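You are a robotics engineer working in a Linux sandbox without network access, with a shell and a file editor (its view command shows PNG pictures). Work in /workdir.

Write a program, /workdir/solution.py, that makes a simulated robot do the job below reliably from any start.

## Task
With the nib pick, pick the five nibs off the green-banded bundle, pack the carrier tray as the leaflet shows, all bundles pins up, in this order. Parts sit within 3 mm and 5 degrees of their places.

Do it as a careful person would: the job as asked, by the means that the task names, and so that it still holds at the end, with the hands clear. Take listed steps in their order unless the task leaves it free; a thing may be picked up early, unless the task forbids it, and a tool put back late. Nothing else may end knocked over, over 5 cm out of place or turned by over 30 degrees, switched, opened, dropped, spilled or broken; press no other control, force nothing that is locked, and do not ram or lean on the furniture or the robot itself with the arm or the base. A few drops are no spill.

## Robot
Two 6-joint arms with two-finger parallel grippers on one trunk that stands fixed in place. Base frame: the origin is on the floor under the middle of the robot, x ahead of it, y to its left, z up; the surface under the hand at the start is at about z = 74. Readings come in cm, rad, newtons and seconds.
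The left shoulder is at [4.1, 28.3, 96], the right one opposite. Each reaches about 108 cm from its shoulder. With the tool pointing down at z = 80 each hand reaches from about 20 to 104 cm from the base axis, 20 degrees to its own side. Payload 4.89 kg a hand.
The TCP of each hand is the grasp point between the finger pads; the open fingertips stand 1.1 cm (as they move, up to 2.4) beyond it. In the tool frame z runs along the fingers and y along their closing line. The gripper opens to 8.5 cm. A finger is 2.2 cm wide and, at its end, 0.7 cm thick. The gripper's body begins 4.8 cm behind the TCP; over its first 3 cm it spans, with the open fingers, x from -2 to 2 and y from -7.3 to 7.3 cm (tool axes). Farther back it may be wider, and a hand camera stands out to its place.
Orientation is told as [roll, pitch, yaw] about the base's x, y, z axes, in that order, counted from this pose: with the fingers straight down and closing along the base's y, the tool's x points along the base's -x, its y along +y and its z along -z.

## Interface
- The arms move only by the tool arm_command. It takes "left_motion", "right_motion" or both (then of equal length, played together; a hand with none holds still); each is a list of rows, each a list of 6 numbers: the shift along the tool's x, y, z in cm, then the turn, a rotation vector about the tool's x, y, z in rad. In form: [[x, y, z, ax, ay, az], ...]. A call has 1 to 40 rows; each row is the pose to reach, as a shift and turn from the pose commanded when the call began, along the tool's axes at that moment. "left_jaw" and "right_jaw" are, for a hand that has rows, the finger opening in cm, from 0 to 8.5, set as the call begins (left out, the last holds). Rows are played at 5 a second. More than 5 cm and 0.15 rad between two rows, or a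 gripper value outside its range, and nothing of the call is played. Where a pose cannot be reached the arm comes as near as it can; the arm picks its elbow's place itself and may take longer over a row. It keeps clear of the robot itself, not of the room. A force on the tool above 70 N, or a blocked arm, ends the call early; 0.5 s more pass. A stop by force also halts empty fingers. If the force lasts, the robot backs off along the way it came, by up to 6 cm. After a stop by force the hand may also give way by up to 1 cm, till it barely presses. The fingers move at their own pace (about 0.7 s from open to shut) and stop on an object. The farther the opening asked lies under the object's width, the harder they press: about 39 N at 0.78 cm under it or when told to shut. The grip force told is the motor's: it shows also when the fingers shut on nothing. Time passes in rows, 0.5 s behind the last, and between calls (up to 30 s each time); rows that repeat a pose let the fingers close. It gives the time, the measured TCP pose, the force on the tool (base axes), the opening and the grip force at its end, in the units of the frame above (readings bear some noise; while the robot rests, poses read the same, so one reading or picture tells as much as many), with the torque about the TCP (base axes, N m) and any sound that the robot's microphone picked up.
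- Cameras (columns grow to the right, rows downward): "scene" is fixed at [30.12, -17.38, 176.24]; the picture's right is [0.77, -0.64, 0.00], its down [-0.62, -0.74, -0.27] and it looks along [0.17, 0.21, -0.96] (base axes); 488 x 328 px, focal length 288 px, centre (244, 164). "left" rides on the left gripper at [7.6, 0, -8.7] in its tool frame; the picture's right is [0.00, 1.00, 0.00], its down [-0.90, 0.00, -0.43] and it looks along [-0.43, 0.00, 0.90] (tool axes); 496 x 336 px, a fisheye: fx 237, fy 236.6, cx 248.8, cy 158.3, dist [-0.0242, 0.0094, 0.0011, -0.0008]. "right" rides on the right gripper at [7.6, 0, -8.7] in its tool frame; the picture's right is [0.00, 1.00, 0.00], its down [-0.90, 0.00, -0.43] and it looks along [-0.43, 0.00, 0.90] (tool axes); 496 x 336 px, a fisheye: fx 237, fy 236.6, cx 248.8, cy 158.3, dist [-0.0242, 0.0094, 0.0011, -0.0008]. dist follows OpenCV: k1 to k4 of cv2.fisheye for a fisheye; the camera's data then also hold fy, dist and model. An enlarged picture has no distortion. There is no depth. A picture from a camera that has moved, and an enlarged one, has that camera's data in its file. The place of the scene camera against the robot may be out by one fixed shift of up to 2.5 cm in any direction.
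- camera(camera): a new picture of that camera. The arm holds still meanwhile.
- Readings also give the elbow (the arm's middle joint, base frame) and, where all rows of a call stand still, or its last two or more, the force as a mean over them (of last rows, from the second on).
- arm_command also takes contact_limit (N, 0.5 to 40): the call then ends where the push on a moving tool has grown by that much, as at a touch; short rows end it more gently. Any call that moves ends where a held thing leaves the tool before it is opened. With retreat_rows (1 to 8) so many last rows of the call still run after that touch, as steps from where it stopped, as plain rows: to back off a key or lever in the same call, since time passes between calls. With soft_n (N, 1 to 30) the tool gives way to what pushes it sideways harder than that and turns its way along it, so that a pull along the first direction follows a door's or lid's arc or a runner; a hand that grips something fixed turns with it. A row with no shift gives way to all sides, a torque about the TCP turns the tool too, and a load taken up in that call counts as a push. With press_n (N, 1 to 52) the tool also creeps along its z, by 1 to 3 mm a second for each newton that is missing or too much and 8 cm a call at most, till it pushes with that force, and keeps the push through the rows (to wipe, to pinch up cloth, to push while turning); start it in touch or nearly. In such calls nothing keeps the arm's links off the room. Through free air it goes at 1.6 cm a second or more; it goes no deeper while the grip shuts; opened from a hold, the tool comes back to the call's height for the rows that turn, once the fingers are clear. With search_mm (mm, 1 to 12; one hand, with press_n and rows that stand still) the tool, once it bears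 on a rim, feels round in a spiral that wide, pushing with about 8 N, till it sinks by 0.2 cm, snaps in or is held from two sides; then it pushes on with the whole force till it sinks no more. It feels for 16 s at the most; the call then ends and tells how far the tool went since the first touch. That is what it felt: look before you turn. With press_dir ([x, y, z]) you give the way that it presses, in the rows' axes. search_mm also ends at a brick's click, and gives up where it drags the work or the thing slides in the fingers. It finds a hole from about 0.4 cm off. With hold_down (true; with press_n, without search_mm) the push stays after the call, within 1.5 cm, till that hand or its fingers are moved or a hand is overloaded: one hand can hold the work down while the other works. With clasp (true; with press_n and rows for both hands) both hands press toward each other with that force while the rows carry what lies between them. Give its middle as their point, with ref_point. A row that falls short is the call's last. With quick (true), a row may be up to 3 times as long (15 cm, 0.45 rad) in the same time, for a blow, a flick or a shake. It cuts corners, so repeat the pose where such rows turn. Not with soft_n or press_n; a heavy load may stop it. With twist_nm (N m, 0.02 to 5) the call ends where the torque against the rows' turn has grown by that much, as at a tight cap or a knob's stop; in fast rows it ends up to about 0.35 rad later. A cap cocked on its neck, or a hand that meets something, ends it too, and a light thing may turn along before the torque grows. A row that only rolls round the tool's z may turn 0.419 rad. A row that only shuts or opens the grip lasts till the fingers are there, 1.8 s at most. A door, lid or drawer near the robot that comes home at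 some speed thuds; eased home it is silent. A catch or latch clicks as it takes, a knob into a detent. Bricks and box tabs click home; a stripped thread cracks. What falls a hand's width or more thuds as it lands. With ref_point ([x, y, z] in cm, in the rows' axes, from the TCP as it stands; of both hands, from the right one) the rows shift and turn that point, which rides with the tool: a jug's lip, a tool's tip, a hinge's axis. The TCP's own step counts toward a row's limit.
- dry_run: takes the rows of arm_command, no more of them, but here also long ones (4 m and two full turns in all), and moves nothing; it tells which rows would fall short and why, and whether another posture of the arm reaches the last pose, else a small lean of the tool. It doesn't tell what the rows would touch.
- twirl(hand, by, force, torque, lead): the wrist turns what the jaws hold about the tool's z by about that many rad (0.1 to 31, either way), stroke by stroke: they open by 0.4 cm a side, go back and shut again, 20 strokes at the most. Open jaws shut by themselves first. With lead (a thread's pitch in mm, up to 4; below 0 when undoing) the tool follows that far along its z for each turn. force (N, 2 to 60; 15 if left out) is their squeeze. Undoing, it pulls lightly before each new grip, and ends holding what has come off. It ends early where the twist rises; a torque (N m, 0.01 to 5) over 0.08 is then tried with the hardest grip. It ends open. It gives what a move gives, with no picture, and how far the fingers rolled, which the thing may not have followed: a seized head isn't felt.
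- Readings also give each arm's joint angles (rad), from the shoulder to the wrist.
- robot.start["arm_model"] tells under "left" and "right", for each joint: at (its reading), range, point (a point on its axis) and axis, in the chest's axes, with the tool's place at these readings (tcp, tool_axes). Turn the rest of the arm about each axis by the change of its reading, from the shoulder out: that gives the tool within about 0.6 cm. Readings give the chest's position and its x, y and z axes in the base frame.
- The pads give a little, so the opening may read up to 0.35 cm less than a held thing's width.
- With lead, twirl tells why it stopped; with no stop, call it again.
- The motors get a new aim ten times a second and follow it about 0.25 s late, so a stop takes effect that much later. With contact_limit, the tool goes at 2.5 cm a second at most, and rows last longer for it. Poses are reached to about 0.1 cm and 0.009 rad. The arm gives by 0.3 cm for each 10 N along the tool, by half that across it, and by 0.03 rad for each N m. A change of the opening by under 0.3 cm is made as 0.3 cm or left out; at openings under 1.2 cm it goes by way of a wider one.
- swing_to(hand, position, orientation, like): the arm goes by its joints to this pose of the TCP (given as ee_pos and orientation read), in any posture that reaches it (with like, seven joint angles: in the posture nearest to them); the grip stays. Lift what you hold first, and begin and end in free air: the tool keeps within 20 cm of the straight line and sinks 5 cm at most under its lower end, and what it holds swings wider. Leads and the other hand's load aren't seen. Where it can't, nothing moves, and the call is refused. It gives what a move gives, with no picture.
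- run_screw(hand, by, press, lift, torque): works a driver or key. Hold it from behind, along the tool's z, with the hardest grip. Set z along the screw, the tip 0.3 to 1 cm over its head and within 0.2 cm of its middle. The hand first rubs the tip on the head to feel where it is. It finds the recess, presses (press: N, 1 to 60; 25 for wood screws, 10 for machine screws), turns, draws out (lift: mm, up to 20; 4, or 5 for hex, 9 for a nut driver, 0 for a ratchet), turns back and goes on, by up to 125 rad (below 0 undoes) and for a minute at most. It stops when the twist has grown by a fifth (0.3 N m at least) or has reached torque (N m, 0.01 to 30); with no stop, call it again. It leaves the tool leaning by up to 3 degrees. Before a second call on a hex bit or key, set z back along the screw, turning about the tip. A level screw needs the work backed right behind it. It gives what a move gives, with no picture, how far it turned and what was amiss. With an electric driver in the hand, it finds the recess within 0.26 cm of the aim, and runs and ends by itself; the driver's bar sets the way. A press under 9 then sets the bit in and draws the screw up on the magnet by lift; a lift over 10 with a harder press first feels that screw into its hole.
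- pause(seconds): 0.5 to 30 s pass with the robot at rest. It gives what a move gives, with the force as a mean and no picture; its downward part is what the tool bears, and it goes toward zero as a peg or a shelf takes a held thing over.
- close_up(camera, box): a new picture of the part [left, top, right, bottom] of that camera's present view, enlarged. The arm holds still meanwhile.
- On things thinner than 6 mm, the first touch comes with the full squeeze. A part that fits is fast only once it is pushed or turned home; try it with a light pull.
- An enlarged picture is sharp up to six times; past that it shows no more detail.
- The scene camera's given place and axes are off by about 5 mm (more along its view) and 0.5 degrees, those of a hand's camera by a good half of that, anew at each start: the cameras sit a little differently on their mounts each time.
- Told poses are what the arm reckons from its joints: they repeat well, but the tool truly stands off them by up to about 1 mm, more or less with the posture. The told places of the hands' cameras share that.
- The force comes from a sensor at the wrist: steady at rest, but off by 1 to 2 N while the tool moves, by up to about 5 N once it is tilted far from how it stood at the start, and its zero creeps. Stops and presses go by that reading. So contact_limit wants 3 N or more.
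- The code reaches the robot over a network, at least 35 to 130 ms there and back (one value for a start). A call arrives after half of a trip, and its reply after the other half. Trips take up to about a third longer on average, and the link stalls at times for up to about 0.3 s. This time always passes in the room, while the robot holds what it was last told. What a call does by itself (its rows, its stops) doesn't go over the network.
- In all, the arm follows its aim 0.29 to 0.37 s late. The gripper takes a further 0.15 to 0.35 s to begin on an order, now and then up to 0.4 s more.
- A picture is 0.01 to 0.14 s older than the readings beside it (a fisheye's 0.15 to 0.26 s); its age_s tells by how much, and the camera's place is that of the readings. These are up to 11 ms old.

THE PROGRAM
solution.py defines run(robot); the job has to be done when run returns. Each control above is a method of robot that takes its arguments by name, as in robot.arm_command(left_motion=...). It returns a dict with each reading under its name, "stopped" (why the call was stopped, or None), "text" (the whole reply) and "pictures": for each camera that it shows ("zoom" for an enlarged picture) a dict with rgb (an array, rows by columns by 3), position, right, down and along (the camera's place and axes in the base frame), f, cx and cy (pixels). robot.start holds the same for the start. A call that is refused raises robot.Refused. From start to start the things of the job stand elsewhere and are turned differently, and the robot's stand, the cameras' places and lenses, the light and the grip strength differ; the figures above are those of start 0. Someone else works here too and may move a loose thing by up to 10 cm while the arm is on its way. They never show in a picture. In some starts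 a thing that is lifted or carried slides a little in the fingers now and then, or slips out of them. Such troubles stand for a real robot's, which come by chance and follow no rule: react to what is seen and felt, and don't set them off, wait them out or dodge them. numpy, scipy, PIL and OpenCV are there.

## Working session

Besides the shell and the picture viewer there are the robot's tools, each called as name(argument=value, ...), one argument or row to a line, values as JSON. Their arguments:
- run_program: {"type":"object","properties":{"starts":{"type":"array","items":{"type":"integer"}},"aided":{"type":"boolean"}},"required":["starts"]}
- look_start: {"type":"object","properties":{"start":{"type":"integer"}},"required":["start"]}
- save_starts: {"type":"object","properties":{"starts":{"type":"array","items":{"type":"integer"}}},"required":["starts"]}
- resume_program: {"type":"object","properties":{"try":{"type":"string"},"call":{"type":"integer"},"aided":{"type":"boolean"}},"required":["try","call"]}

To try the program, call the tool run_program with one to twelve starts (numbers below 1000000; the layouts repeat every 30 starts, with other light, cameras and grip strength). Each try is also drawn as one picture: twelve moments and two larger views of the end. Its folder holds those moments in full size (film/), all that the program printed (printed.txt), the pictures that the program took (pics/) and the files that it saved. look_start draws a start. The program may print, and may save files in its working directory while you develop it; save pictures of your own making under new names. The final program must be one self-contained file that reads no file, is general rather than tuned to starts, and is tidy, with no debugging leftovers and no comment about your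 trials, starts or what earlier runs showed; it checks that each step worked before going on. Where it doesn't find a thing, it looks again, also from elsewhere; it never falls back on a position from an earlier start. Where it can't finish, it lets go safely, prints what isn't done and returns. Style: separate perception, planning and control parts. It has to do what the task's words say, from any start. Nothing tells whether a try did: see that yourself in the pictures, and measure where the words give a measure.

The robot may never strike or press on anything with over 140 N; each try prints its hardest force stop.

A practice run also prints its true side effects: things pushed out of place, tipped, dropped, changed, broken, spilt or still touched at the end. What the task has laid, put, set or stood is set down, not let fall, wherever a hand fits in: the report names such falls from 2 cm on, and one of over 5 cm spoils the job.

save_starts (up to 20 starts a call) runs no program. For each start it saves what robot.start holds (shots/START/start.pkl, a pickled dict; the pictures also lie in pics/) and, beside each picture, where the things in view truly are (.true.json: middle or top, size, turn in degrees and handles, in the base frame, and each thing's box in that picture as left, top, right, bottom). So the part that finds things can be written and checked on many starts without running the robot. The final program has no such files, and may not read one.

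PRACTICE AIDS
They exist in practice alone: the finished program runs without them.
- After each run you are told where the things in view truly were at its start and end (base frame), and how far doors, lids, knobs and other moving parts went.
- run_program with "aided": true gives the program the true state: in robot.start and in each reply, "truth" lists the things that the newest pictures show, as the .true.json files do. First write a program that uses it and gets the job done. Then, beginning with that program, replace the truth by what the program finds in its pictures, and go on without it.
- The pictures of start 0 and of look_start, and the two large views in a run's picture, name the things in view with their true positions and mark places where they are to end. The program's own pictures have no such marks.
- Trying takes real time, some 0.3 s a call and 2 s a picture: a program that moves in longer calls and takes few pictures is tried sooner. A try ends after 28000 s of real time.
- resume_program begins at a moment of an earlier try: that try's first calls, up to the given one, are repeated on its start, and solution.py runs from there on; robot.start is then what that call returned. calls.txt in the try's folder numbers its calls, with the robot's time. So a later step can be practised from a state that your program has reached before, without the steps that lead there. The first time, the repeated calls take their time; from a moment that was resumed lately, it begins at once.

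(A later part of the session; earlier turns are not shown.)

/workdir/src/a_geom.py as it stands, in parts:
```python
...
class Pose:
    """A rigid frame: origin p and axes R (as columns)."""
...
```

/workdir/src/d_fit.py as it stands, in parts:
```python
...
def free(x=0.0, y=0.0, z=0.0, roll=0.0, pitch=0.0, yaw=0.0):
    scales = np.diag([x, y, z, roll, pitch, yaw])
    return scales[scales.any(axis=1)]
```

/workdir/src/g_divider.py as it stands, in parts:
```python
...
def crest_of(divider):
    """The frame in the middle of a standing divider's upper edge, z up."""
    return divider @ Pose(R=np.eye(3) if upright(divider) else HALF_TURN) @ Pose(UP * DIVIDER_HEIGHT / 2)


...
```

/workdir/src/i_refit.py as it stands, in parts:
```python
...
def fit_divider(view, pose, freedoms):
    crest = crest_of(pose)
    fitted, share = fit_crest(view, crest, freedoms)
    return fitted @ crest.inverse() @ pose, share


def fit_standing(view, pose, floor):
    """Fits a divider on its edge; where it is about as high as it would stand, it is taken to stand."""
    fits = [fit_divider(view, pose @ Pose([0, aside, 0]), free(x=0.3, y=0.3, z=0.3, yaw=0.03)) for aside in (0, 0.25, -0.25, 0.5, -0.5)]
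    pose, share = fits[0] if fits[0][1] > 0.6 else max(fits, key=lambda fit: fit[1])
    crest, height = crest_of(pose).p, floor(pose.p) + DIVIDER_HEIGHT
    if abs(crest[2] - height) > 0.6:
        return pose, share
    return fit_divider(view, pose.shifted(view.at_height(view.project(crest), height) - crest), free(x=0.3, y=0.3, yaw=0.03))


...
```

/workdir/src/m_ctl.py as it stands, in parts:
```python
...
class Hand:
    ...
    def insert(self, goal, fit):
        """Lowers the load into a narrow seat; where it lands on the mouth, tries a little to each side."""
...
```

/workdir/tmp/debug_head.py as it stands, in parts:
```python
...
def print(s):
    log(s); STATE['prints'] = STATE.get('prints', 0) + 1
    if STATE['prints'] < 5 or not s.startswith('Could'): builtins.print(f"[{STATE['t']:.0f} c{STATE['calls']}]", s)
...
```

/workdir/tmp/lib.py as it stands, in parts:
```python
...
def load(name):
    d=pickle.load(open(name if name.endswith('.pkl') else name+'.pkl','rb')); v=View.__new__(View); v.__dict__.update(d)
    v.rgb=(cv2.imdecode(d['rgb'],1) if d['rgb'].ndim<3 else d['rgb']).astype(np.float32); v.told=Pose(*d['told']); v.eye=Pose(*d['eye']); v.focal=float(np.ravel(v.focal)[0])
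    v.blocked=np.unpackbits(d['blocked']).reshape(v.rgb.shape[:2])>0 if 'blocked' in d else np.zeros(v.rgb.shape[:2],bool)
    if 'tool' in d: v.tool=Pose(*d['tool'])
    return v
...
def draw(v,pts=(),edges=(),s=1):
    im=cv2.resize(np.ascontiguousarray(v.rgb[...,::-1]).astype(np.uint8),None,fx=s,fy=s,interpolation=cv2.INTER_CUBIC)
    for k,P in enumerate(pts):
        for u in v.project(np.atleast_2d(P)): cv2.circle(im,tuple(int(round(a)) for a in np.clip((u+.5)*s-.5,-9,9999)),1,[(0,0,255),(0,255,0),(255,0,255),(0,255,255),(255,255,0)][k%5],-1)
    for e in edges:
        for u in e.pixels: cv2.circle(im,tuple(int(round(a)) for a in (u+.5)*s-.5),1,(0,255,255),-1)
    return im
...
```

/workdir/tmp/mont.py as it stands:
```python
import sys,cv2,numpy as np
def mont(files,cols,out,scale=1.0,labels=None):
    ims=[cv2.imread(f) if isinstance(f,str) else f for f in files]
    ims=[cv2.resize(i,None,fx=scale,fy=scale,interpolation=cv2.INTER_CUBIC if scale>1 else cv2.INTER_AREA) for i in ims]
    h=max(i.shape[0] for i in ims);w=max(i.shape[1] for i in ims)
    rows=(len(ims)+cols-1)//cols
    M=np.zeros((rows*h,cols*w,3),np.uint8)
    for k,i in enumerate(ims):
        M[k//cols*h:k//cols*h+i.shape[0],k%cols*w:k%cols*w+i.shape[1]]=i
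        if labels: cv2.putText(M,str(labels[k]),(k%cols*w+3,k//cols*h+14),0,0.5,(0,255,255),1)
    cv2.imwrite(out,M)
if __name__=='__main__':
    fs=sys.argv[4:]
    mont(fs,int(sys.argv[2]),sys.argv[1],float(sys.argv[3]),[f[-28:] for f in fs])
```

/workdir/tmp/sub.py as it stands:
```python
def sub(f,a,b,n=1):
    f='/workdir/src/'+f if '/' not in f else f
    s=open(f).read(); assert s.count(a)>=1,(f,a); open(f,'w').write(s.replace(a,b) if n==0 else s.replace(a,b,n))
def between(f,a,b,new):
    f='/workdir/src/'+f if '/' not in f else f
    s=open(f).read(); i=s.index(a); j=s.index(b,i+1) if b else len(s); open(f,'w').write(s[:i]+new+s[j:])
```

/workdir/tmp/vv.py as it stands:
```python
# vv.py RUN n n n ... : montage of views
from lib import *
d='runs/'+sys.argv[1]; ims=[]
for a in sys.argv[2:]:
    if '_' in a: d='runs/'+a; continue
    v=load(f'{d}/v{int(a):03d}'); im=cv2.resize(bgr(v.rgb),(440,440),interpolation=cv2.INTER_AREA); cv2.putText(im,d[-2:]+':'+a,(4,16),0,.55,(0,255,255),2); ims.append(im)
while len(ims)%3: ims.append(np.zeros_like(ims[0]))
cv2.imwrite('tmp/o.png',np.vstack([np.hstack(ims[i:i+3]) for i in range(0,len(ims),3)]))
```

View /workdir/tmp/o.png

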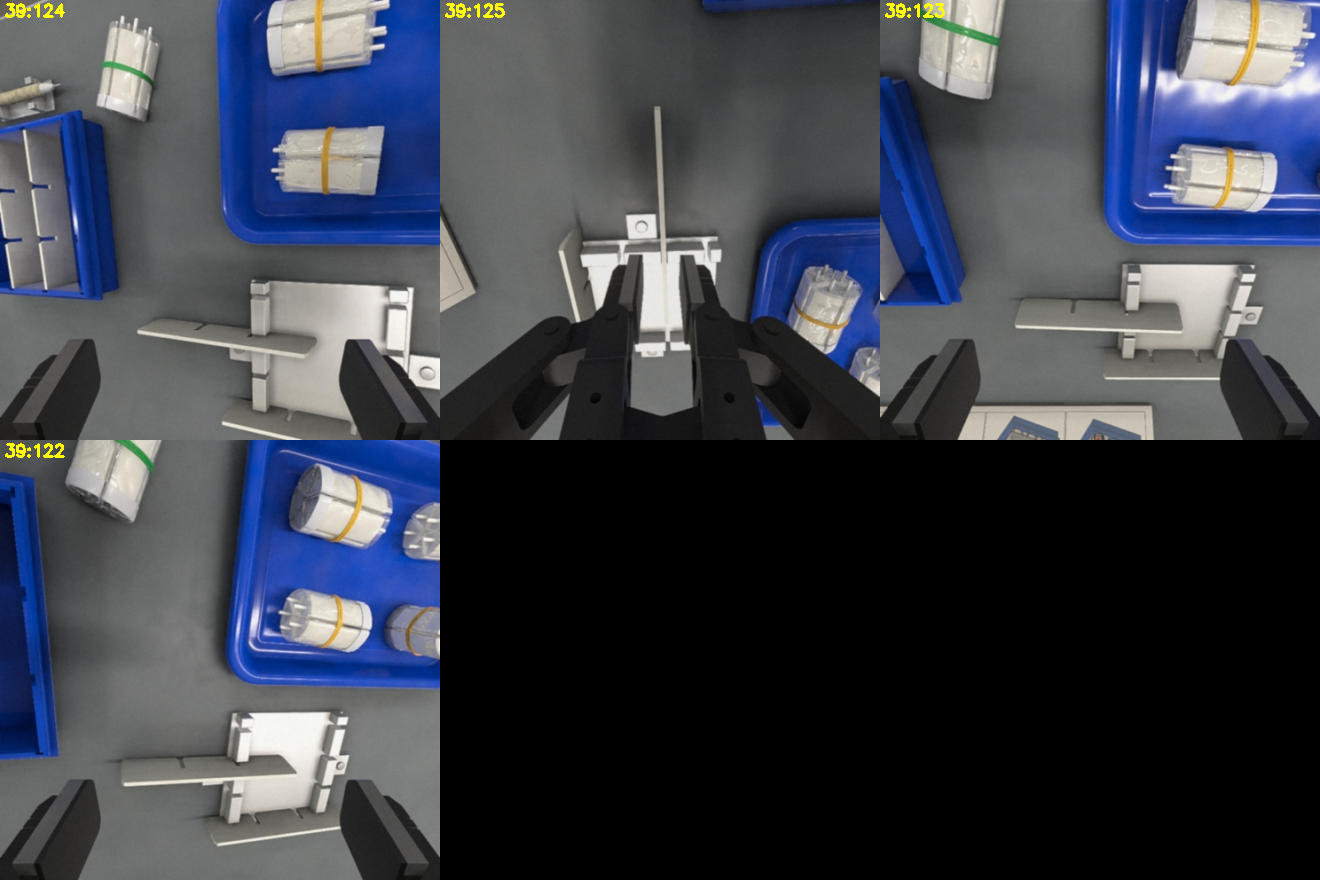

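```bash
cd /workdir && grep -n -v "votes\|round \|  at " runs/043_start139/log.txt | cut -c1-200 | sed -n 20,110p; cat tmp/dropd.py; cat tmp/lib.py | head -70
```

```text
26:[166 c76 v30] refit tray 1.0
27:[166 c76 v30]   seen tray [79.56  0.37 74.  ] change [0.04 0.06 0.  ] [ 0.   0.  -0.3] vs truth [-0.04 -0.03 -2.2 ] yaw 0.7/1.0 tilt 0.0/0
28:[166 c76 v30] take divider [85.55 27.76 76.1 ] [85.55  27.76  78.143] [ 0.  0. -1.] 1.85
29:[171 c78 v31] refit divider 0.94
30:[171 c78 v31]   seen divider [85.62 27.71 75.9 ] change [ 0.07 -0.05 -0.2 ] [0.  0.  0.1] vs truth [ 0.02  0.01 -0.  ] yaw 89.9/-90.0 tilt 0.0/0
31:[179 c81 v31] gap 0.28
32:[187 c85 v32] refit_held divider 1.0
33:[187 c85 v32]   seen divider [79.65 -2.09 82.51] change [0.   0.01 0.01] [ 0.1 -0.  -0.2] vs truth [-0.05  0.01  0.01] yaw -179.5/1.0 tilt 0.2/0
34:[187 c86 v33] refit tray 0.99
35:[187 c86 v33]   seen tray [79.52  0.41 74.  ] change [-0.04  0.04  0.  ] [ 0.  0. -0.] vs truth [-0.08  0.01 -2.2 ] yaw 0.6/1.0 tilt 0.0/0
36:[196 c88 v33]    reply left stopped in row 31 (left hand): CONTACT [-0.025  0.005 -0.93 ] [0.  0.2 1.1] 0.28 []
37:[196 c88 v33] inserted 0.01
38:[196 c88 v33] lowered divider 0.01
39:[203 c93 v34] refit tray 1.0
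40:[203 c93 v34]   seen tray [79.55  0.4  74.  ] change [ 0.03 -0.01  0.  ] [0. 0. 0.] vs truth [-0.05 -0.   -2.2 ] yaw 0.7/1.0 tilt 0.0/0
41:[203 c94 v35] refit divider 0.94
42:[203 c94 v35]   seen divider [79.58 -2.06 76.3 ] change [-0.    0.04  0.  ] [ 0.  0. -0.] vs truth [-0.02 -0.06  0.  ] yaw -179.4/1.0 tilt 0.0/0
43:[203 c94 v35] misfit divider 0.04
44:[203 c94 v35] take divider [101.714  26.09   76.1  ] [101.326  26.21   78.842] [ 0.236 -0.073 -0.969] 2.2211059388817764
45:[209 c96 v36] refit divider 0.94
46:[209 c96 v36]   seen divider [101.76  25.89  75.9 ] change [ 0.04 -0.2  -0.2 ] [0. 0. 0.] vs truth [-0.04 -0.21 -0.  ] yaw 72.8/-107.0 tilt 0.0/0
47:[216 c99 v36] gap 0.28
48:[222 c102 v36]    reply left None [-0.037 -0.072 -0.102] [0.2 0.4 0. ] 1.01 left joints allow a turn about the tool's z of: [3.84, -2.269] | heard: thud
49:[224 c103 v36] Could not yet fit the dividers: the divider slipped out of the left hand.
51:[234 c111 v40] fallen divider [97.135 17.054 74.369] 93.0 0.86 0.92
52:[234 c111 v40] fallen divider [97.135 17.054 74.369] 93.0 0.86 0.92
55:[234 c111 v40] looked for divider [90.818 14.284 76.   ] 0.0 [([97.3, 28.9, 76.1], 0), ([97.2, 17.0, 74.1], 0), ([93.9, 28.9, 76.1], 0)]
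56:[234 c111 v40] take divider [97.186 17.036 74.15 ] [92.232 11.141 76.391] [ 0.  0. -1.] 5.35
57:[272 c115 v41] refit divider 0.97
58:[272 c115 v41]   seen divider [97.16 17.03 74.15] change [-0.03 -0.    0.  ] [ 0.  -0.1  0. ] vs truth [ 0.06 -0.07  0.05] yaw -129.9/-130.0 tilt 90.0/90
59:[277 c117 v41]    reply left stopped in row 21 (left hand): CONTACT [-0.033 -0.025 -0.469] [-0.2  0.4  1.2] 5.32 []
60:[281 c119 v41] gap 3.81
61:[297 c125 v41]    reply left stopped in row 13 (left hand): CONTACT [-0.052 -0.009 -0.87 ] [ 0.1 -0.1  1. ] 3.81 []
62:[297 c125 v41] set down divider [83.67  15.529 74.15 ] 0.02
63:[303 c129 v41] take divider [83.727 15.495 74.15 ] [77.427 15.495 76.391] [ 0.  0. -1.] 5.35
64:[308 c132 v42] refit divider 0.96
65:[308 c132 v42]   seen divider [83.71 15.39 74.15] change [-0.02 -0.11  0.  ] [ 0.  -0.6  0. ] vs truth [ 0.01 -0.01  0.05] yaw 0.6/1.0 tilt 90.0/90
66:[314 c134 v42]    reply left stopped in row 20 (left hand): CONTACT [-0.004  0.    -0.48 ] [0.4 0.1 0.9] 5.4 []
67:[318 c136 v42] gap 3.81
68:[339 c143 v42] gap 0.31
69:[365 c152 v42] set down divider [ 88.597 -36.477  75.9  ] -0.01
70:[371 c155 v42] take divider [ 88.684 -36.479  75.9  ] [ 88.684 -36.479  77.943] [ 0.  0. -1.] 1.85
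71:[380 c159 v43] refit divider 1.0
72:[380 c159 v43]   seen divider [ 88.6  -36.54  75.9 ] change [-0.08 -0.06 -0.  ] [0.  0.  0.4] vs truth [-0.   -0.04 -0.  ] yaw 30.4/30.0 tilt 0.0/0
73:[388 c162 v43] gap 0.28
74:[398 c166 v44] refit_held divider 1.0
75:[398 c166 v44]   seen divider [79.47  2.85 82.55] change [ 0.01 -0.07  0.03] [-0. -0.  0.] vs truth [-0.03 -0.05  0.05] yaw 0.7/1.0 tilt 0.0/0
76:[398 c167 v45] refit tray 1.0
77:[398 c167 v45]   seen tray [79.56  0.38 74.  ] change [ 0.01 -0.02  0.  ] [0.  0.  0.3] vs truth [-0.04 -0.02 -2.2 ] yaw 0.9/1.0 tilt 0.0/0
78:[406 c169 v45]    reply right stopped in row 32 (right hand): CONTACT [ 0.032 -0.018 -0.91 ] [-0.3 -0.4  1.2] 0.28 []
79:[406 c169 v45] inserted -0.01
80:[406 c169 v45] lowered divider -0.01
81:[414 c174 v46] refit tray 0.99
82:[414 c174 v46]   seen tray [79.56  0.39 74.  ] change [-0.  0.  0.] [ 0.  0. -0.] vs truth [-0.04 -0.01 -2.2 ] yaw 0.9/1.0 tilt 0.0/0
83:[414 c175 v47] refit divider 0.94
84:[414 c175 v47]   seen divider [79.52  2.87 76.3 ] change [ 0.   -0.02  0.  ] [ 0.   0.  -0.2] vs truth [ 0.02 -0.03  0.  ] yaw 0.7/1.0 tilt 0.0/0
85:[414 c175 v47] misfit divider 0.02
86:[414 c175 v47] take divider [93.856 28.885 76.1  ] [93.856 28.885 78.143] [ 0.  0. -1.] 1.85
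87:[423 c178 v48] refit divider 0.9
88:[423 c178 v48]   seen divider [93.72 28.98 76.3 ] change [-0.14  0.09  0.2 ] [0.  0.  0.1] vs truth [ 0.02 -0.02  0.  ] yaw 89.8/-90.0 tilt 0.0/180
89:[431 c181 v48] gap 0.28
90:[438 c185 v48] Could not yet fit the dividers: the divider slipped out of the left hand.
95:[451 c193 v52] looked for divider [89.32  18.276 76.   ] 0.0 [([97.3, 28.9, 76.1], 0)]
99:[492 c201 v56] looked for divider [97.32  18.276 76.   ] 0.0 [([97.3, 28.9, 76.1], 0), ([90.3, 21.1, 76.1], 0)]
100:[492 c201 v56] take divider [90.302 21.1   76.1  ] [90.302 21.1   78.143] [ 0.  0. -1.] 1.85
101:[527 c203 v57] refit divider 0.91
102:[527 c203 v57] Could not yet fit the dividers: the divider is not where it was.
104:[541 c211 v61] fallen divider [87.627 30.47  75.936] 79.0 0.55 0.45
108:[541 c211 v61] looked for divider [90.302 21.1   76.   ] 0.0 [([97.3, 28.9, 76.1], 0)]
112:[582 c219 v65] looked for divider [98.302 21.1   76.   ] 0.0 [([97.3, 28.9, 76.1], 0)]
116:[623 c227 v69] looked for divider [90.302 29.1   76.   ] 0.0 [([97.3, 28.9, 76.1], 0)]
117:[665 c235 v73] fallen divider [77.523 31.347 76.269] 88.0 0.54 0.56
118:[665 c235 v73] fallen divider [77.272 27.442 79.969] 86.0 0.53 0.39
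122:[665 c235 v73] looked for divider [82.302 21.1   76.   ] 0.0 [([97.3, 28.9, 76.1], 0), ([90.4, 21.0, 76.1], 0)]
123:[665 c235 v73] take divider [90.426 20.95  76.1  ] [90.426 20.95  78.143] [ 0.  0. -1.] 1.85
124:[700 c237 v74] refit divider 0.61
125:[700 c237 v74] Could not yet fit the dividers: the divider is not where it was.
130:[714 c245 v78] looked for divider [90.426 20.95  76.   ] 0.0 [([97.3, 28.9, 76.1], 0)]
134:[754 c253 v82] looked for divider [98.426 20.95  76.   ] 0.0 [([97.3, 28.9, 76.1], 0)]
135:[796 c261 v86] fallen divider [77.404 33.195 78.569] 108.0 0.5 0.41
139:[796 c261 v86] looked for divider [90.426 28.95  76.   ] 0.0 [([97.3, 28.9, 76.1], 0)]
140:[838 c269 v90] fallen divider [69.404 30.926 75.729] 101.0 0.52 0.47
141:[838 c269 v90] fallen divider [76.885 25.307 77.673] 95.0 0.52 0.39
145:[838 c269 v90] looked for divider [82.426 20.95  76.   ] 0.0 [([97.3, 28.9, 76.1], 0), ([90.4, 20.9, 76.1], 0)]
146:[838 c269 v90] take divider [90.421 20.945 76.1  ] [90.421 20.945 78.143] [ 0.  0. -1.] 1.85
147:[873 c271 v91] refit divider 0.65
148:[873 c271 v91] Could not yet fit the dividers: the divider is not where it was.
153:[887 c279 v95] looked for divider [90.421 20.945 76.   ] 0.0 [([97.3, 28.9, 76.1], 0)]
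157:[927 c287 v99] looked for divider [98.421 20.945 76.   ] 0.0 [([97.3, 28.9, 76.1], 0)]
158:[968 c295 v103] fallen divider [77.634 31.549 78.056] 104.0 0.5 0.54
162:[968 c295 v103] looked for divider [90.421 28.945 76.   ] 0.0 [([97.3, 28.9, 76.1], 0)]

import random
DROP = dict(rng=None, count={}, p={'divider': 0.6}, nibs=True)
_fly = Hand.fly
def dropping_fly(self, goal, jaw=None):
    if DROP['rng'] is None: DROP['rng'] = random.Random(int(abs(self.robot.start['left_ee_pos'][0] * 1000 + self.robot.start['right_ee_pos'][1] * 77777)))
    rng, thing = DROP['rng'], self.load
    fresh = thing and self.aim.p[2] < 88 and self.held is not DROP.get('held')
    if fresh: DROP['held'] = self.held
    if not fresh or DROP['count'].get(id(thing), 0) >= 1 or rng.random() > DROP['p'].get(thing.kind, 0):
        return _fly(self, goal, jaw)
    DROP['count'][id(thing)] = DROP['count'].get(id(thing), 0) + 1
    poses = [self.aim]
    for g in way_over(self.arm, self.bench, self.aim, self.joints, goal, self.cloud()) + [goal]:
        if np.abs(poses[-1].twist_to(g)).max() > 1e-6: poses += self.line(g, 3.0, poses[-1])
    poses = poses[1:] + poses[-1:] * 4
    k = rng.randint(1, min(8, len(poses) - 4))
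    self.play(poses[:k], touching=True)
    self.load = None
    self.play(poses[k:k + 4], jaw=self.width + 0.7, touching=True)
    self.set_jaw(0.0)
    thing.pose = self.pose @ self.held
    raise thing.missing(f"the {thing.kind} slipped out of the {self.name} hand")
Hand.fly = dropping_fly
if not DROP['nibs']: Job.pick_nibs = lambda self: None
_steps = Job.steps
Job.steps = lambda self: [_steps(self)[0], _steps(self)[2]]
_seat = Handler.seat
def perching_seat(self, hand, seat):
    thing, rack = hand.load, self.bench.one('rack').pose
    if len(self.bench.packed()) == 3 and not DROP.get('perched') and DROP['rng'].random() < 0.5:
        DROP['perched'] = True; DROP['count'][id(thing)] = 1
        self.set_down(hand, Pose(rack([3.4, 0.6, 3.6]), thing.pose.R))
        raise thing.missing('perched by the test')
    return _seat(self, hand, seat)
Handler.seat = perching_seat
_look = Scout.look
def capped_look(self, *a, **k):
    if time.process_time() > 900: raise Trouble('test cap')
    return _look(self, *a, **k)
Scout.look = capped_look
import glob,pickle,sys
sys.path.insert(0,'/workdir/tmp')
for _f in sorted(glob.glob('/workdir/src/[a-y]_*.py')): exec(compile(open(_f).read(),_f,'exec'))
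np.set_printoptions(precision=3,suppress=True,linewidth=170)
def start(s): return pickle.load(open(f'/workdir/shots/{s}/start.pkl','rb'))
def models(s=0):
    d=start(s); return {h:ArmModel(d['arm_model'][h],np.array(d['chest position'])) for h in HANDS}
import builtins
DEBUG=True
def log(*a): print(*a)
def load(name):
    d=pickle.load(open(name if name.endswith('.pkl') else name+'.pkl','rb')); v=View.__new__(View); v.__dict__.update(d)
    v.rgb=(cv2.imdecode(d['rgb'],1) if d['rgb'].ndim<3 else d['rgb']).astype(np.float32); v.told=Pose(*d['told']); v.eye=Pose(*d['eye']); v.focal=float(np.ravel(v.focal)[0])
    v.blocked=np.unpackbits(d['blocked']).reshape(v.rgb.shape[:2])>0 if 'blocked' in d else np.zeros(v.rgb.shape[:2],bool)
    if 'tool' in d: v.tool=Pose(*d['tool'])
    return v
def rectify(v,o,ex,ey,rx,ry,s,grid=1.0,gain=1.0):
    """plane picture with grid; x right, y down"""
    xs=np.arange(rx[0],rx[1],1/s); ys=np.arange(ry[0],ry[1],1/s)
    X,Y=np.meshgrid(xs,ys); P=np.asarray(o,float)+X[...,None]*np.asarray(ex,float)+Y[...,None]*np.asarray(ey,float)
    uv=v.project(P); im=v.sample(uv); im[~v.shows(uv,border=0)]//=3
    im=np.ascontiguousarray((255*np.clip(im/255,0,1)**(1/gain))[...,::-1]).astype(np.uint8)
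    if grid:
        ov=im.copy()
        for g in np.arange(np.ceil(rx[0]/grid)*grid,rx[1],grid):
            c=int(round((g-rx[0])*s)); ov[:,c:c+1]=(0,255,0); cv2.putText(im,f'{g:g}',(c+1,10),0,.35,(0,255,255),1)
        for g in np.arange(np.ceil(ry[0]/grid)*grid,ry[1],grid):
            c=int(round((g-ry[0])*s)); ov[c:c+1]=(0,255,0); cv2.putText(im,f'{g:g}',(1,c-1),0,.35,(0,255,255),1)
        m=(ov!=im).any(2)&(ov==(0,255,0)).all(2); im[m]=(im[m]*.65+ov[m]*.35).astype(np.uint8)
    return im
from mont import mont
CAL0={'left':np.array([.1386,-.1768,-.2161,.0057,-.0104,-.0022]),'right':np.array([.0398,-.0779,-.5435,-.0007,-.0057,-.0026])}
def oldv(n,h): return View(pickle.load(open(n+'.pkl','rb')),CAL0[h])
def draw(v,pts=(),edges=(),s=1):
    im=cv2.resize(np.ascontiguousarray(v.rgb[...,::-1]).astype(np.uint8),None,fx=s,fy=s,interpolation=cv2.INTER_CUBIC)
    for k,P in enumerate(pts):
        for u in v.project(np.atleast_2d(P)): cv2.circle(im,tuple(int(round(a)) for a in np.clip((u+.5)*s-.5,-9,9999)),1,[(0,0,255),(0,255,0),(255,0,255),(0,255,255),(255,255,0)][k%5],-1)
    for e in edges:
        for u in e.pixels: cv2.circle(im,tuple(int(round(a)) for a in (u+.5)*s-.5),1,(0,255,255),-1)
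    return im
S12=[2,4,5,6,15,19,20,29]
def truth(d):
    T={}
    for t in pickle.load(open(d+'truth.pkl','rb')): T.setdefault(t['name'],[]).append(t)
    return T
def bgr(rgb): return np.ascontiguousarray(np.clip(rgb,0,255)[...,::-1]).astype(np.uint8)
def loadc(s,n):
    v=load(f'runs/012_start{s}/'+n); v.eye=v.told.nudged(pickle.load(open('tmp/cal12.pkl','rb'))[s,n.split('_')[0]]); return v
def bench_of(v):
    b=Bench()
    for kind,p,R,lost,seat,held in v.things:
        if kind=='rack': continue
        t=b.add(kind,Pose(p,R))
        if seat: t.seat=b.one('tray').pose.inverse()@t.pose
    b.front=min(t.pose.p[0] for t in b.all('bin'))-BIN_HALF[0]-1
    return b
import io,zlib
class _Un(pickle.Unpickler):
    def persistent_load(self, pid): return {'none': lambda a: None, 'class': lambda a: globals()[a], 'array': lambda a: np.zeros(a, np.uint8)}[pid[0]](pid[1])
def job_at(run,call):
    f=open(f'/workdir/runs/{run}/states.pkl','rb')
    while True:
        n,b=pickle.load(f)
        if n==call: return _Un(io.BytesIO(zlib.decompress(b))).load()
def log_change(*a): pass
def log_round(*a): pass
def refresh(j):
    for t in j.bench.things: t.shape=SHAPES[t.kind]
    j.bench.__dict__.setdefault('avoided',[])
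    for h in j.hands.values(): h.arm.__dict__.setdefault('balks',[])
```

```bash
cd /workdir && cat > tmp/g1.py <<'E'
from lib import *
for n,p in ((57,[90.302,21.1,76.1]),(74,[90.426,20.95,76.1]),(91,[90.421,20.945,76.1]),(125,[90.439,20.878,76.1])):
    v=load(f'/workdir/runs/043_start139/v{n:03d}')
    P=[Pose(q,R) for kind,q,R,lost,seat,held in v.things if kind=='divider' and np.linalg.norm(np.array(q)-p)<0.3][0]
    print(n,P.p,np.degrees(P.yaw),v.eye.p)
    fits=[fit_divider(v,P@Pose([0,a,0]),free(x=.3,y=.3,z=.3,yaw=.03)) for a in (0,.25,-.25,.5,-.5)]
    for f,s in fits: print('   ',f.p,round(np.degrees(f.yaw),1),round(s,2))
    f,s=fit_divider(v,P,free(x=.3,y=.3,yaw=.03)); print('  fixed z',f.p,round(np.degrees(f.yaw),1),round(s,2))
    if n==57:
        c=crest_of(fits[0][0]); c0=crest_of(P)
        xs=np.outer(np.arange(-7.6,7.61,.4),[1,0,0])
        cv2.imwrite('/workdir/tmp/o.png',draw(v,[c(xs),c0(xs)],s=2))
E
cd tmp && python3 g1.py; grep -n "divider" ../runs/043_start139/*.txt | grep -i "end\|true" | head; ls ../runs/043_start139 | grep -v "^v[0-9]"
```

```text
57 [90.302 21.1   76.1  ] 89.38278781036414 [90.276 13.427 92.732]
    [90.282 20.784 77.078] 89.8 0.91
    [90.6   22.775 75.519] 89.9 0.54
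    [89.928 29.463 69.425] 89.7 0.48
    [90.75  23.248 75.08 ] 91.6 0.32
    [89.922 17.456 80.393] 88.6 0.33
  fixed z [90.281 20.767 76.1  ] 89.8 0.91
74 [90.426 20.95  76.1  ] 88.86654020069116 [90.276 13.297 92.701]
    [90.416 20.804 77.298] 88.3 0.58
    [90.603 22.963 75.34 ] 89.9 0.49
    [90.17  23.463 74.922] 88.3 0.61
    [90.764 21.471 76.685] 91.8 0.34
    [89.892 20.879 77.245] 88.6 0.39
  fixed z [90.412 20.796 76.1  ] 88.3 0.51
91 [90.421 20.945 76.1  ] 88.86492009329604 [90.306 13.316 92.772]
    [90.324 20.797 77.331] 89.6 0.65
    [90.614 21.937 76.285] 89.9 0.55
    [90.174 22.398 75.863] 88.2 0.55
    [90.832 21.195 76.942] 92.2 0.17
    [90.052 15.626 82.036] 89.8 0.45
  fixed z [90.436 20.785 76.1  ] 88.3 0.51
125 [90.439 20.878 76.1  ] 87.33285444785766 [90.06  13.186 92.782]
    [90.412 20.77  77.317] 88.2 0.56
    [90.648 24.473 73.965] 89.8 0.51
    [90.184 23.682 74.691] 88.1 0.68
    [90.809 20.995 77.079] 87.5 0.26
    [90.204 30.204 68.815] 86.8 0.54
  fixed z [90.423 20.769 76.1  ] 88.1 0.51
calls.txt
film
film.png
log.txt
pics
printed.txt
solution.py
states.pkl
```

View /workdir/tmp/o.png

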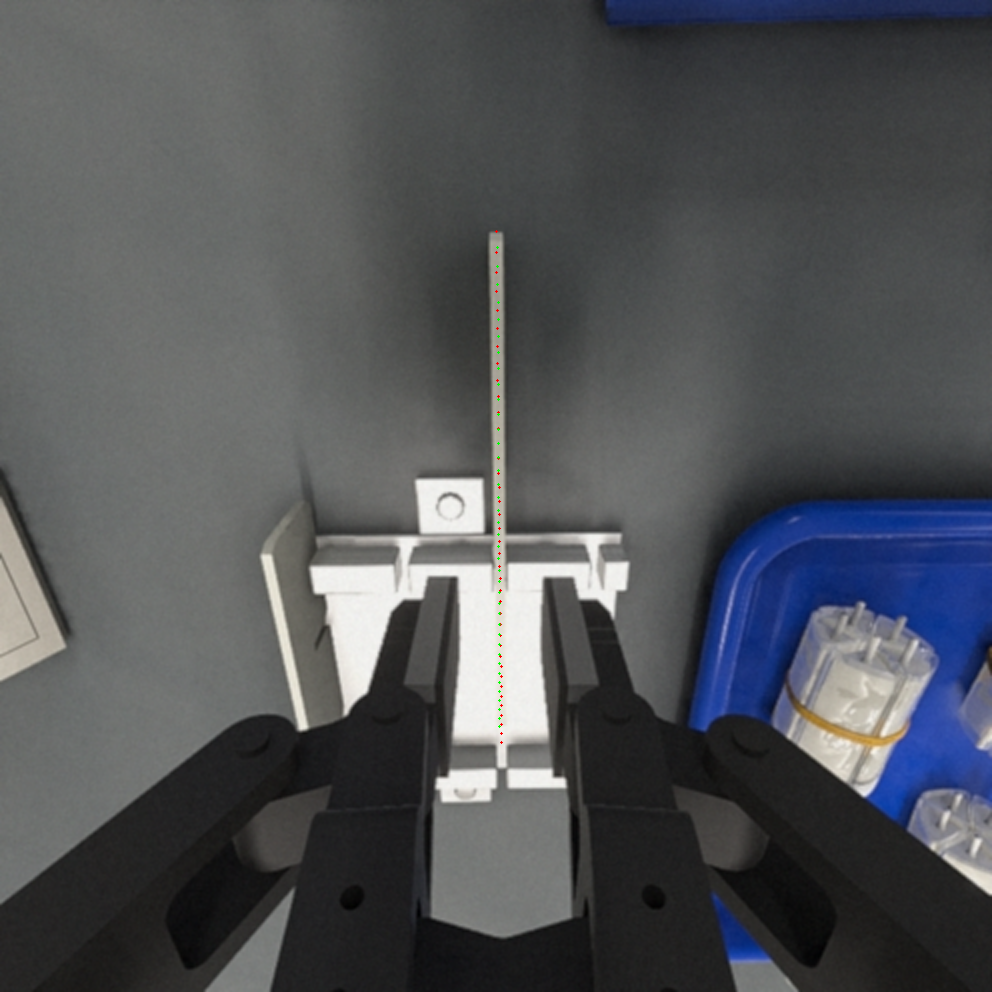

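```bash
cd /workdir && python3 - <<'E'
import sys; sys.path.insert(0,'tmp')
from sub import *
sub('src/i_refit.py','''    pose, share = fits[0] if fits[0][1] > 0.6 else max(fits, key=lambda fit: fit[1])
    crest, height''','''    level = fit_divider(view, pose, free(x=0.3, y=0.3, yaw=0.03))
    pose, share = fits[0] if fits[0][1] > 0.6 else max(fits, key=lambda fit: fit[1])
    if abs(pose.p[2] - level[0].p[2]) > 0.7 and level[1] > max(0.8, share - 0.02):
        return level
    crest, height''')
E
grep -n -v "votes\|round \|  at \|refit\|seen tray" runs/043_start127/log.txt | cut -c1-200 | tail -n 50; echo; grep -n -v "votes\|round \|  at \|refit\|seen tray" runs/043_start128/log.txt | cut -c1-200 | tail -n 60
```

```text
10:[103 c53 v23] looked for bundle [63.6 21.4 76. ] 0.0 [([67.5, 26.6, 77.2], 0), ([59.6, 26.9, 76.3], 0), ([59.9, 15.6, 76.3], 0), ([67.8, 16.6, 76.3], 0)]
11:[106 c55 v24] looked for green bundle [57.915  0.055 76.   ] 0.0 [([58.5, 0.1, 76.0], 0)]
18:[120 c63 v28] looked for divider [82.2 19.  76. ] 0.0 [([91.6, 16.9, 76.1], 0), ([87.3, 18.9, 76.1], 0), ([83.8, 18.8, 76.1], 0), ([76.9, 19.1, 76.1], 0)]
19:[120 c63 v28] STEP fit the dividers
20:[120 c63 v28] take divider [76.946 19.075 76.1  ] [76.946 19.075 78.143] [ 0.  0. -1.] 1.85
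22:[137 c65 v29]   seen divider [76.93 18.97 76.3 ] change [-0.02 -0.1   0.2 ] [0. 0. 0.] vs truth [ 0.03 -0.03  0.  ] yaw 90.1/-90.0 tilt 0.0/0
23:[145 c68 v29] gap 0.29
24:[152 c72 v29] Could not yet fit the dividers: the divider slipped out of the left hand.
26:[164 c80 v33] fallen divider [76.554  8.226 75.574] 110.0 0.52 0.9
27:[164 c80 v33] fallen divider [76.554  8.226 75.574] 110.0 0.5 0.9
30:[164 c80 v33] looked for divider [78.342 -0.828 76.   ] 0.0 [([76.6, 8.2, 75.6], 1)]
31:[164 c80 v33] rake [76.511  8.221 77.953] [ 0.  0. -1.] [3.964 0.538 0.   ]
32:[201 c83 v33]    reply left stopped in row 10 (left hand): CONTACT [-0.03   0.005 -1.147] [ 1.4 -0.9  1.7] 0.0 []
33:[207 c85 v33] Could not yet fit the dividers: the divider had to be drawn free.
35:[220 c93 v37] fallen divider [67.675 18.844 75.537] 103.0 0.52 0.42
40:[220 c93 v37] looked for divider [79.328  8.603 76.   ] 0.0 [([91.6, 16.9, 76.1], 0), ([87.3, 18.9, 76.1], 0), ([83.8, 18.8, 76.1], 0)]
44:[260 c101 v41] looked for divider [87.328  8.603 76.   ] 0.0 [([91.6, 16.9, 76.1], 0), ([87.3, 18.9, 76.1], 0), ([83.8, 18.8, 76.1], 0)]
50:[304 c109 v45] looked for divider [79.328 16.603 76.   ] 0.0 [([91.6, 16.9, 76.1], 0), ([87.3, 18.9, 76.1], 0), ([83.8, 18.8, 76.1], 0)]
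53:[346 c117 v49] looked for divider [71.328  8.603 76.   ] 0.0 [([83.8, 18.8, 76.1], 0)]
56:[388 c125 v53] looked for divider [79.328  0.603 76.   ] 0.0 []
62:[454 c143 v61] looked for divider [82.367 17.155 76.   ] 0.0 [([91.6, 16.9, 76.1], 0), ([87.3, 18.9, 76.1], 0), ([83.8, 18.8, 76.1], 0)]
63:[495 c151 v65] fallen divider [103.595   9.034  82.209] 172.0 0.5 0.36
69:[495 c151 v65] looked for divider [90.367 17.155 76.   ] 0.0 [([91.6, 16.9, 76.1], 0), ([87.3, 18.9, 76.1], 0), ([83.8, 18.8, 76.1], 0)]
74:[538 c159 v69] looked for divider [74.367 17.155 76.   ] 0.0 [([91.6, 16.9, 76.1], 0), ([87.3, 18.9, 76.1], 0), ([83.8, 18.8, 76.1], 0)]
80:[580 c167 v73] looked for divider [82.367 17.155 76.   ] 0.0 [([91.6, 16.9, 76.1], 0), ([87.3, 18.9, 76.1], 0), ([83.8, 18.8, 76.1], 0)]
83:[625 c175 v77] looked for divider [57.99 -0.32 76.  ] 0.0 []
86:[672 c184 v81] looked for divider [ 58.05 -11.3   76.  ] 0.0 []
90:[715 c192 v85] looked for divider [ 62.335 -33.818  76.   ] 0.0 []
94:[761 c201 v89] looked for divider [63.673 21.377 76.   ] 0.0 []
97:[803 c209 v93] looked for divider [78.564 -2.301 76.   ] 0.0 []
103:[845 c217 v97] looked for divider [82.367 17.155 76.   ] 0.3 [([91.6, 16.9, 76.1], 0), ([87.3, 18.9, 76.1], 0), ([83.8, 18.8, 76.1], 0)]
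106:[889 c225 v101] looked for divider [57.99 -0.32 76.  ] 0.3 []
109:[935 c234 v105] looked for divider [ 58.05 -11.3   76.  ] 0.3 []
111:[978 c242 v109] fallen divider [ 65.71  -25.47   78.992] 99.0 0.51 0.35
114:[978 c242 v109] looked for divider [ 62.335 -33.818  76.   ] 0.3 []
116:[1025 c251 v113] fallen divider [60.052 18.743 77.384] 81.0 0.55 0.56
119:[1025 c251 v113] looked for divider [63.673 21.377 76.   ] 0.3 []
122:[1066 c259 v117] looked for divider [78.564 -2.301 76.   ] 0.3 []
128:[1107 c267 v121] looked for divider [82.367 17.155 76.   ] -0.3 [([91.6, 16.9, 76.1], 0), ([87.3, 18.9, 76.1], 0), ([83.8, 18.8, 76.1], 0)]
131:[1152 c275 v125] looked for divider [57.99 -0.32 76.  ] -0.3 []
132:[1152 c275 v125] Could not yet fit the dividers: test cap.
134:[1152 c275 v125] Could not yet fit the dividers: test cap.
136:[1152 c275 v125] Could not yet fit the dividers: test cap.
138:[1152 c275 v125] Could not yet fit the dividers: test cap.
140:[1152 c275 v125] Could not yet fit the dividers: test cap.
142:[1152 c275 v125] Could not yet fit the dividers: test cap.
144:[1152 c275 v125] Could not yet fit the dividers: test cap.
146:[1152 c275 v125] Could not yet fit the dividers: test cap.
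148:[1185 c276 v125] Not done: fit the dividers
149:[1185 c276 v125] real 2572 cpu 920

89:[434 c171 v50] rake [80.01  15.548 77.92 ] [ 0.279 -0.098 -0.955] [-2.059 -3.429  0.   ]
90:[472 c174 v50]    reply left stopped in row 11 (left hand): CONTACT [-0.393  0.193 -1.111] [-0.7  0.5  1.9] 0.0 []
91:[478 c176 v50] Could not yet fit the dividers: the divider had to be drawn free.
93:[492 c184 v54] fallen divider [71.736 22.773 76.369] 94.0 0.52 0.54
94:[492 c184 v54] fallen divider [79.237 14.924 75.308] 118.0 0.66 0.86
95:[492 c184 v54] fallen divider [71.688 18.388 79.528] 85.0 0.5 0.38
98:[492 c184 v54] looked for divider [78.588 13.526 76.   ] 0.0 [([88.8, 19.0, 76.1], 0), ([92.2, 19.0, 76.1], 0), ([79.1, -3.7, 76.3], 0), ([79.2, 14.9, 75.3], 1)]
99:[492 c184 v54] rake [79.217 14.551 77.966] [ 0.277 -0.102 -0.955] [-2.083 -3.415  0.   ]
100:[531 c187 v54]    reply left stopped in row 11 (left hand): CONTACT [-0.256  0.166 -0.988] [-0.4  0.2  0.9] 0.0 []
101:[537 c189 v54] Could not yet fit the dividers: the divider had to be drawn free.
103:[550 c197 v58] fallen divider [71.653 23.124 75.623] 90.0 0.51 0.5
104:[550 c197 v58] fallen divider [78.993 15.04  75.259] 116.0 0.64 0.88
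107:[550 c197 v58] looked for divider [77.779 12.533 76.   ] 0.0 [([88.8, 19.0, 76.1], 0), ([92.2, 19.0, 76.1], 0), ([79.1, -3.7, 76.3], 0), ([79.0, 15.0, 75.3], 1)]
108:[550 c197 v58] rake [78.844 14.917 77.967] [ 0.408 -0.151 -0.9  ] [-0.553 -3.962  0.   ]
109:[590 c200 v58]    reply left stopped in row 13 (left hand): CONTACT [-0.365  0.191 -0.738] [-0.4  0.2  1.5] 0.0 []
110:[596 c202 v58] Could not yet fit the dividers: the divider had to be drawn free.
112:[610 c210 v62] fallen divider [71.695 23.051 75.726] 90.0 0.51 0.49
113:[610 c210 v62] fallen divider [78.38  14.14  75.248] 116.0 0.67 0.89
116:[610 c210 v62] looked for divider [78.606 12.267 76.   ] 0.0 [([88.8, 19.0, 76.1], 0), ([92.2, 19.0, 76.1], 0), ([79.1, -3.7, 76.3], 0), ([78.4, 14.1, 75.2], 1)]
117:[610 c210 v62] rake [78.145 13.88  77.947] [ 0.406 -0.156 -0.9  ] [-1.526 -3.697  0.   ]
118:[652 c214 v62]    reply left stopped in row 13 (left hand): CONTACT [ 0.38  -0.162 -0.781] [-0.5  0.2  1.5] 0.0 []
119:[658 c216 v62] Could not yet fit the dividers: the divider had to be drawn free.
121:[675 c225 v66] fallen divider [78.176 13.696 75.267] 118.0 0.68 0.9
122:[675 c225 v66] fallen divider [78.176 13.696 75.267] 118.0 0.68 0.9
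125:[675 c225 v66] looked for divider [77.311 11.552 76.   ] 0.0 [([88.8, 19.0, 76.1], 0), ([92.2, 19.0, 76.1], 0), ([79.1, -3.7, 76.3], 0), ([78.2, 13.7, 75.3], 1)]
126:[675 c225 v66] rake [78.225 13.445 77.915] [ 0.275 -0.108 -0.955] [-2.597 -3.043  0.   ]
127:[714 c228 v66]    reply left stopped in row 12 (left hand): CONTACT [-0.196  0.085 -0.871] [-0.7  0.3  1.6] 0.0 []
128:[720 c230 v66] Could not yet fit the dividers: the divider had to be drawn free.
130:[734 c238 v70] fallen divider [71.725 22.989 75.931] 90.0 0.53 0.51
131:[734 c238 v70] fallen divider [71.423 17.139 77.743] 95.0 0.53 0.34
132:[734 c238 v70] fallen divider [77.929 13.754 75.205] 115.0 0.71 0.89
135:[734 c238 v70] looked for divider [76.359 11.566 76.   ] 0.0 [([88.8, 19.0, 76.1], 0), ([92.2, 19.0, 76.1], 0), ([79.1, -3.7, 76.3], 0), ([77.9, 13.8, 75.2], 1)]
136:[734 c238 v70] rake [77.755 13.583 77.89 ] [ 0.405 -0.159 -0.9  ] [-3.353 -2.181  0.   ]
137:[777 c242 v70]    reply left stopped in row 14 (left hand): CONTACT [ 0.288 -0.089 -0.743] [-0.4 -0.1  1. ] 0.0 []
138:[783 c244 v70] Could not yet fit the dividers: the divider had to be drawn free.
140:[801 c253 v74] fallen divider [77.858 13.882 74.548] 90.0 0.67 0.88
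141:[801 c253 v74] fallen divider [77.857 13.882 74.552] 90.0 0.71 0.88
144:[801 c253 v74] looked for divider [75.582 12.227 76.   ] 0.0 [([88.8, 19.0, 76.1], 0), ([92.2, 19.0, 76.1], 0), ([79.1, -3.7, 76.3], 0), ([77.9, 13.9, 74.6], 1)]
145:[801 c253 v74] rake [83.246 21.486 76.536] [ 0.139 -0.054 -0.989] [-2.825 -4.125  0.   ]
146:[839 c256 v74]    reply left stopped in row 9 (left hand): CONTACT [-0.208  0.091 -1.204] [-0.7  0.4  0.9] 0.0 []
147:[846 c258 v74] Could not yet fit the dividers: the divider had to be drawn free.
149:[860 c266 v78] fallen divider [63.646 22.943 76.313] 98.0 0.52 0.59
150:[860 c266 v78] fallen divider [71.49  23.616 76.448] 86.0 0.52 0.57
151:[860 c266 v78] fallen divider [74.235 11.777 74.422] 91.0 0.62 0.94
152:[860 c266 v78] fallen divider [78.213 15.286 74.523] 91.0 0.52 0.5
155:[860 c266 v78] looked for divider [75.88  10.994 76.   ] 0.0 [([88.8, 19.0, 76.1], 0), ([79.1, -3.7, 76.3], 0), ([74.2, 11.8, 74.4], 1)]
156:[860 c266 v78] rake [67.164  5.584 76.379] [ 0.  0. -1.] [3.747 3.311 0.   ]
157:[899 c269 v78]    reply left stopped in row 13 (left hand): CONTACT [-0.071  0.013 -0.821] [-0.1 -0.1  0.7] 0.0 []
158:[905 c271 v78] Could not yet fit the dividers: the divider had to be drawn free.
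160:[918 c279 v82] fallen divider [71.676 23.377 75.659] 86.0 0.54 0.52
164:[918 c279 v82] looked for divider [76.858 14.095 76.   ] 0.0 [([88.8, 19.0, 76.1], 0), ([92.2, 19.0, 76.1], 0), ([79.1, -3.7, 76.3], 0)]
165:[960 c287 v86] fallen divider [77.149 14.337 74.482] 91.0 0.65 0.83
166:[960 c287 v86] fallen divider [77.149 14.337 74.482] 91.0 0.6 0.83
167:[960 c287 v86] fallen divider [77.149 14.337 74.482] 91.0 0.65 0.83
171:[960 c287 v86] looked for divider [84.858 14.095 76.   ] 0.0 [([88.8, 19.0, 76.1], 0), ([92.2, 19.0, 76.1], 0), ([77.1, 14.3, 74.5], 1)]
172:[960 c287 v86] rake [84.167 20.59  76.379] [ 0.  0. -1.] [-3.748 -3.309  0.   ]
173:[999 c290 v86]    reply left stopped in row 10 (left hand): CONTACT [ 0.007  0.037 -1.251] [0.1 0.2 0.9] 0.0 []
174:[1005 c292 v86] Could not yet fit the dividers: the divider had to be drawn free.
176:[1010 c293 v86] Not done: fit the dividers
177:[1010 c293 v86] real 2060 cpu 532
```

```bash
cd /workdir && python3 tmp/vv.py 043_start127 30 31 33 34 35 36 && cp tmp/o.png tmp/o1.png && python3 tmp/vv.py 043_start128 48 52 72 76 80 84 && sed -n 1,420p src/k_plan.py | grep -n "^def "
```

```text
12:def is_flat(thing):
16:def grip_width(thing, tool):
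23:def span(thing, tool):
30:def top_grasps(tray, pose):
36:def leaning_grasps(pose):
48:def shifting_grasps(pose):
57:def askew_bundle_grasps(pose):
69:def working_grasp(pose):
74:def stowing_grasps(pose):
81:def divider_grasps(bench, pose):
91:def edge_grasps(pose):
98:def askew_divider_grasps(pose):
111:def knob_grasps(pose):
118:def wall_grasps(pose):
125:def backed(tool, distance):
130:def wrist_is_clear(arm, bench, tool):
137:def workable_grasps(arm, bench, thing, grasps):
155:def centred(kind, held):
165:def way_out(bench, thing):
172:def sliding_shifts(arm, bench, thing, body, angles):
187:def resting_on(spot, axes):
194:def raking_lines(arm, bench, thing, yaw):
210:def raking_stroke(arm, bench, thing):
222:def nearest_grasp(grasps, former):
243:def seat_under(tray, thing):
250:def equivalent_seats(kind, seat, held):
259:def easiest_seat(arm, bench, kind, seat, held):
270:def tray_slack(arms, bench, tray):
279:def tray_moves(arms, bench, without):
294:def sliding_grasps(arm, bench, goal, pose):
301:def free_spots(arm, bench, near, without, radius):
316:def resting_pose(thing, held):
329:def free_place(arm, bench, thing, held, near, keep_off):
345:def hand_over(arms, bench, giver, held, slots_up):
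366:def showing_pose(bench, held):
374:def needle_at(point, held):
379:def vantage(arm, bench, target, distance, yaw=0.0, pitch=-0.15, lean=0.0, roll=0.0):
394:def sweep(arm, start, joints, goal, spacing):
406:def way_over(arm, bench, start, joints, goal, cloud):
```

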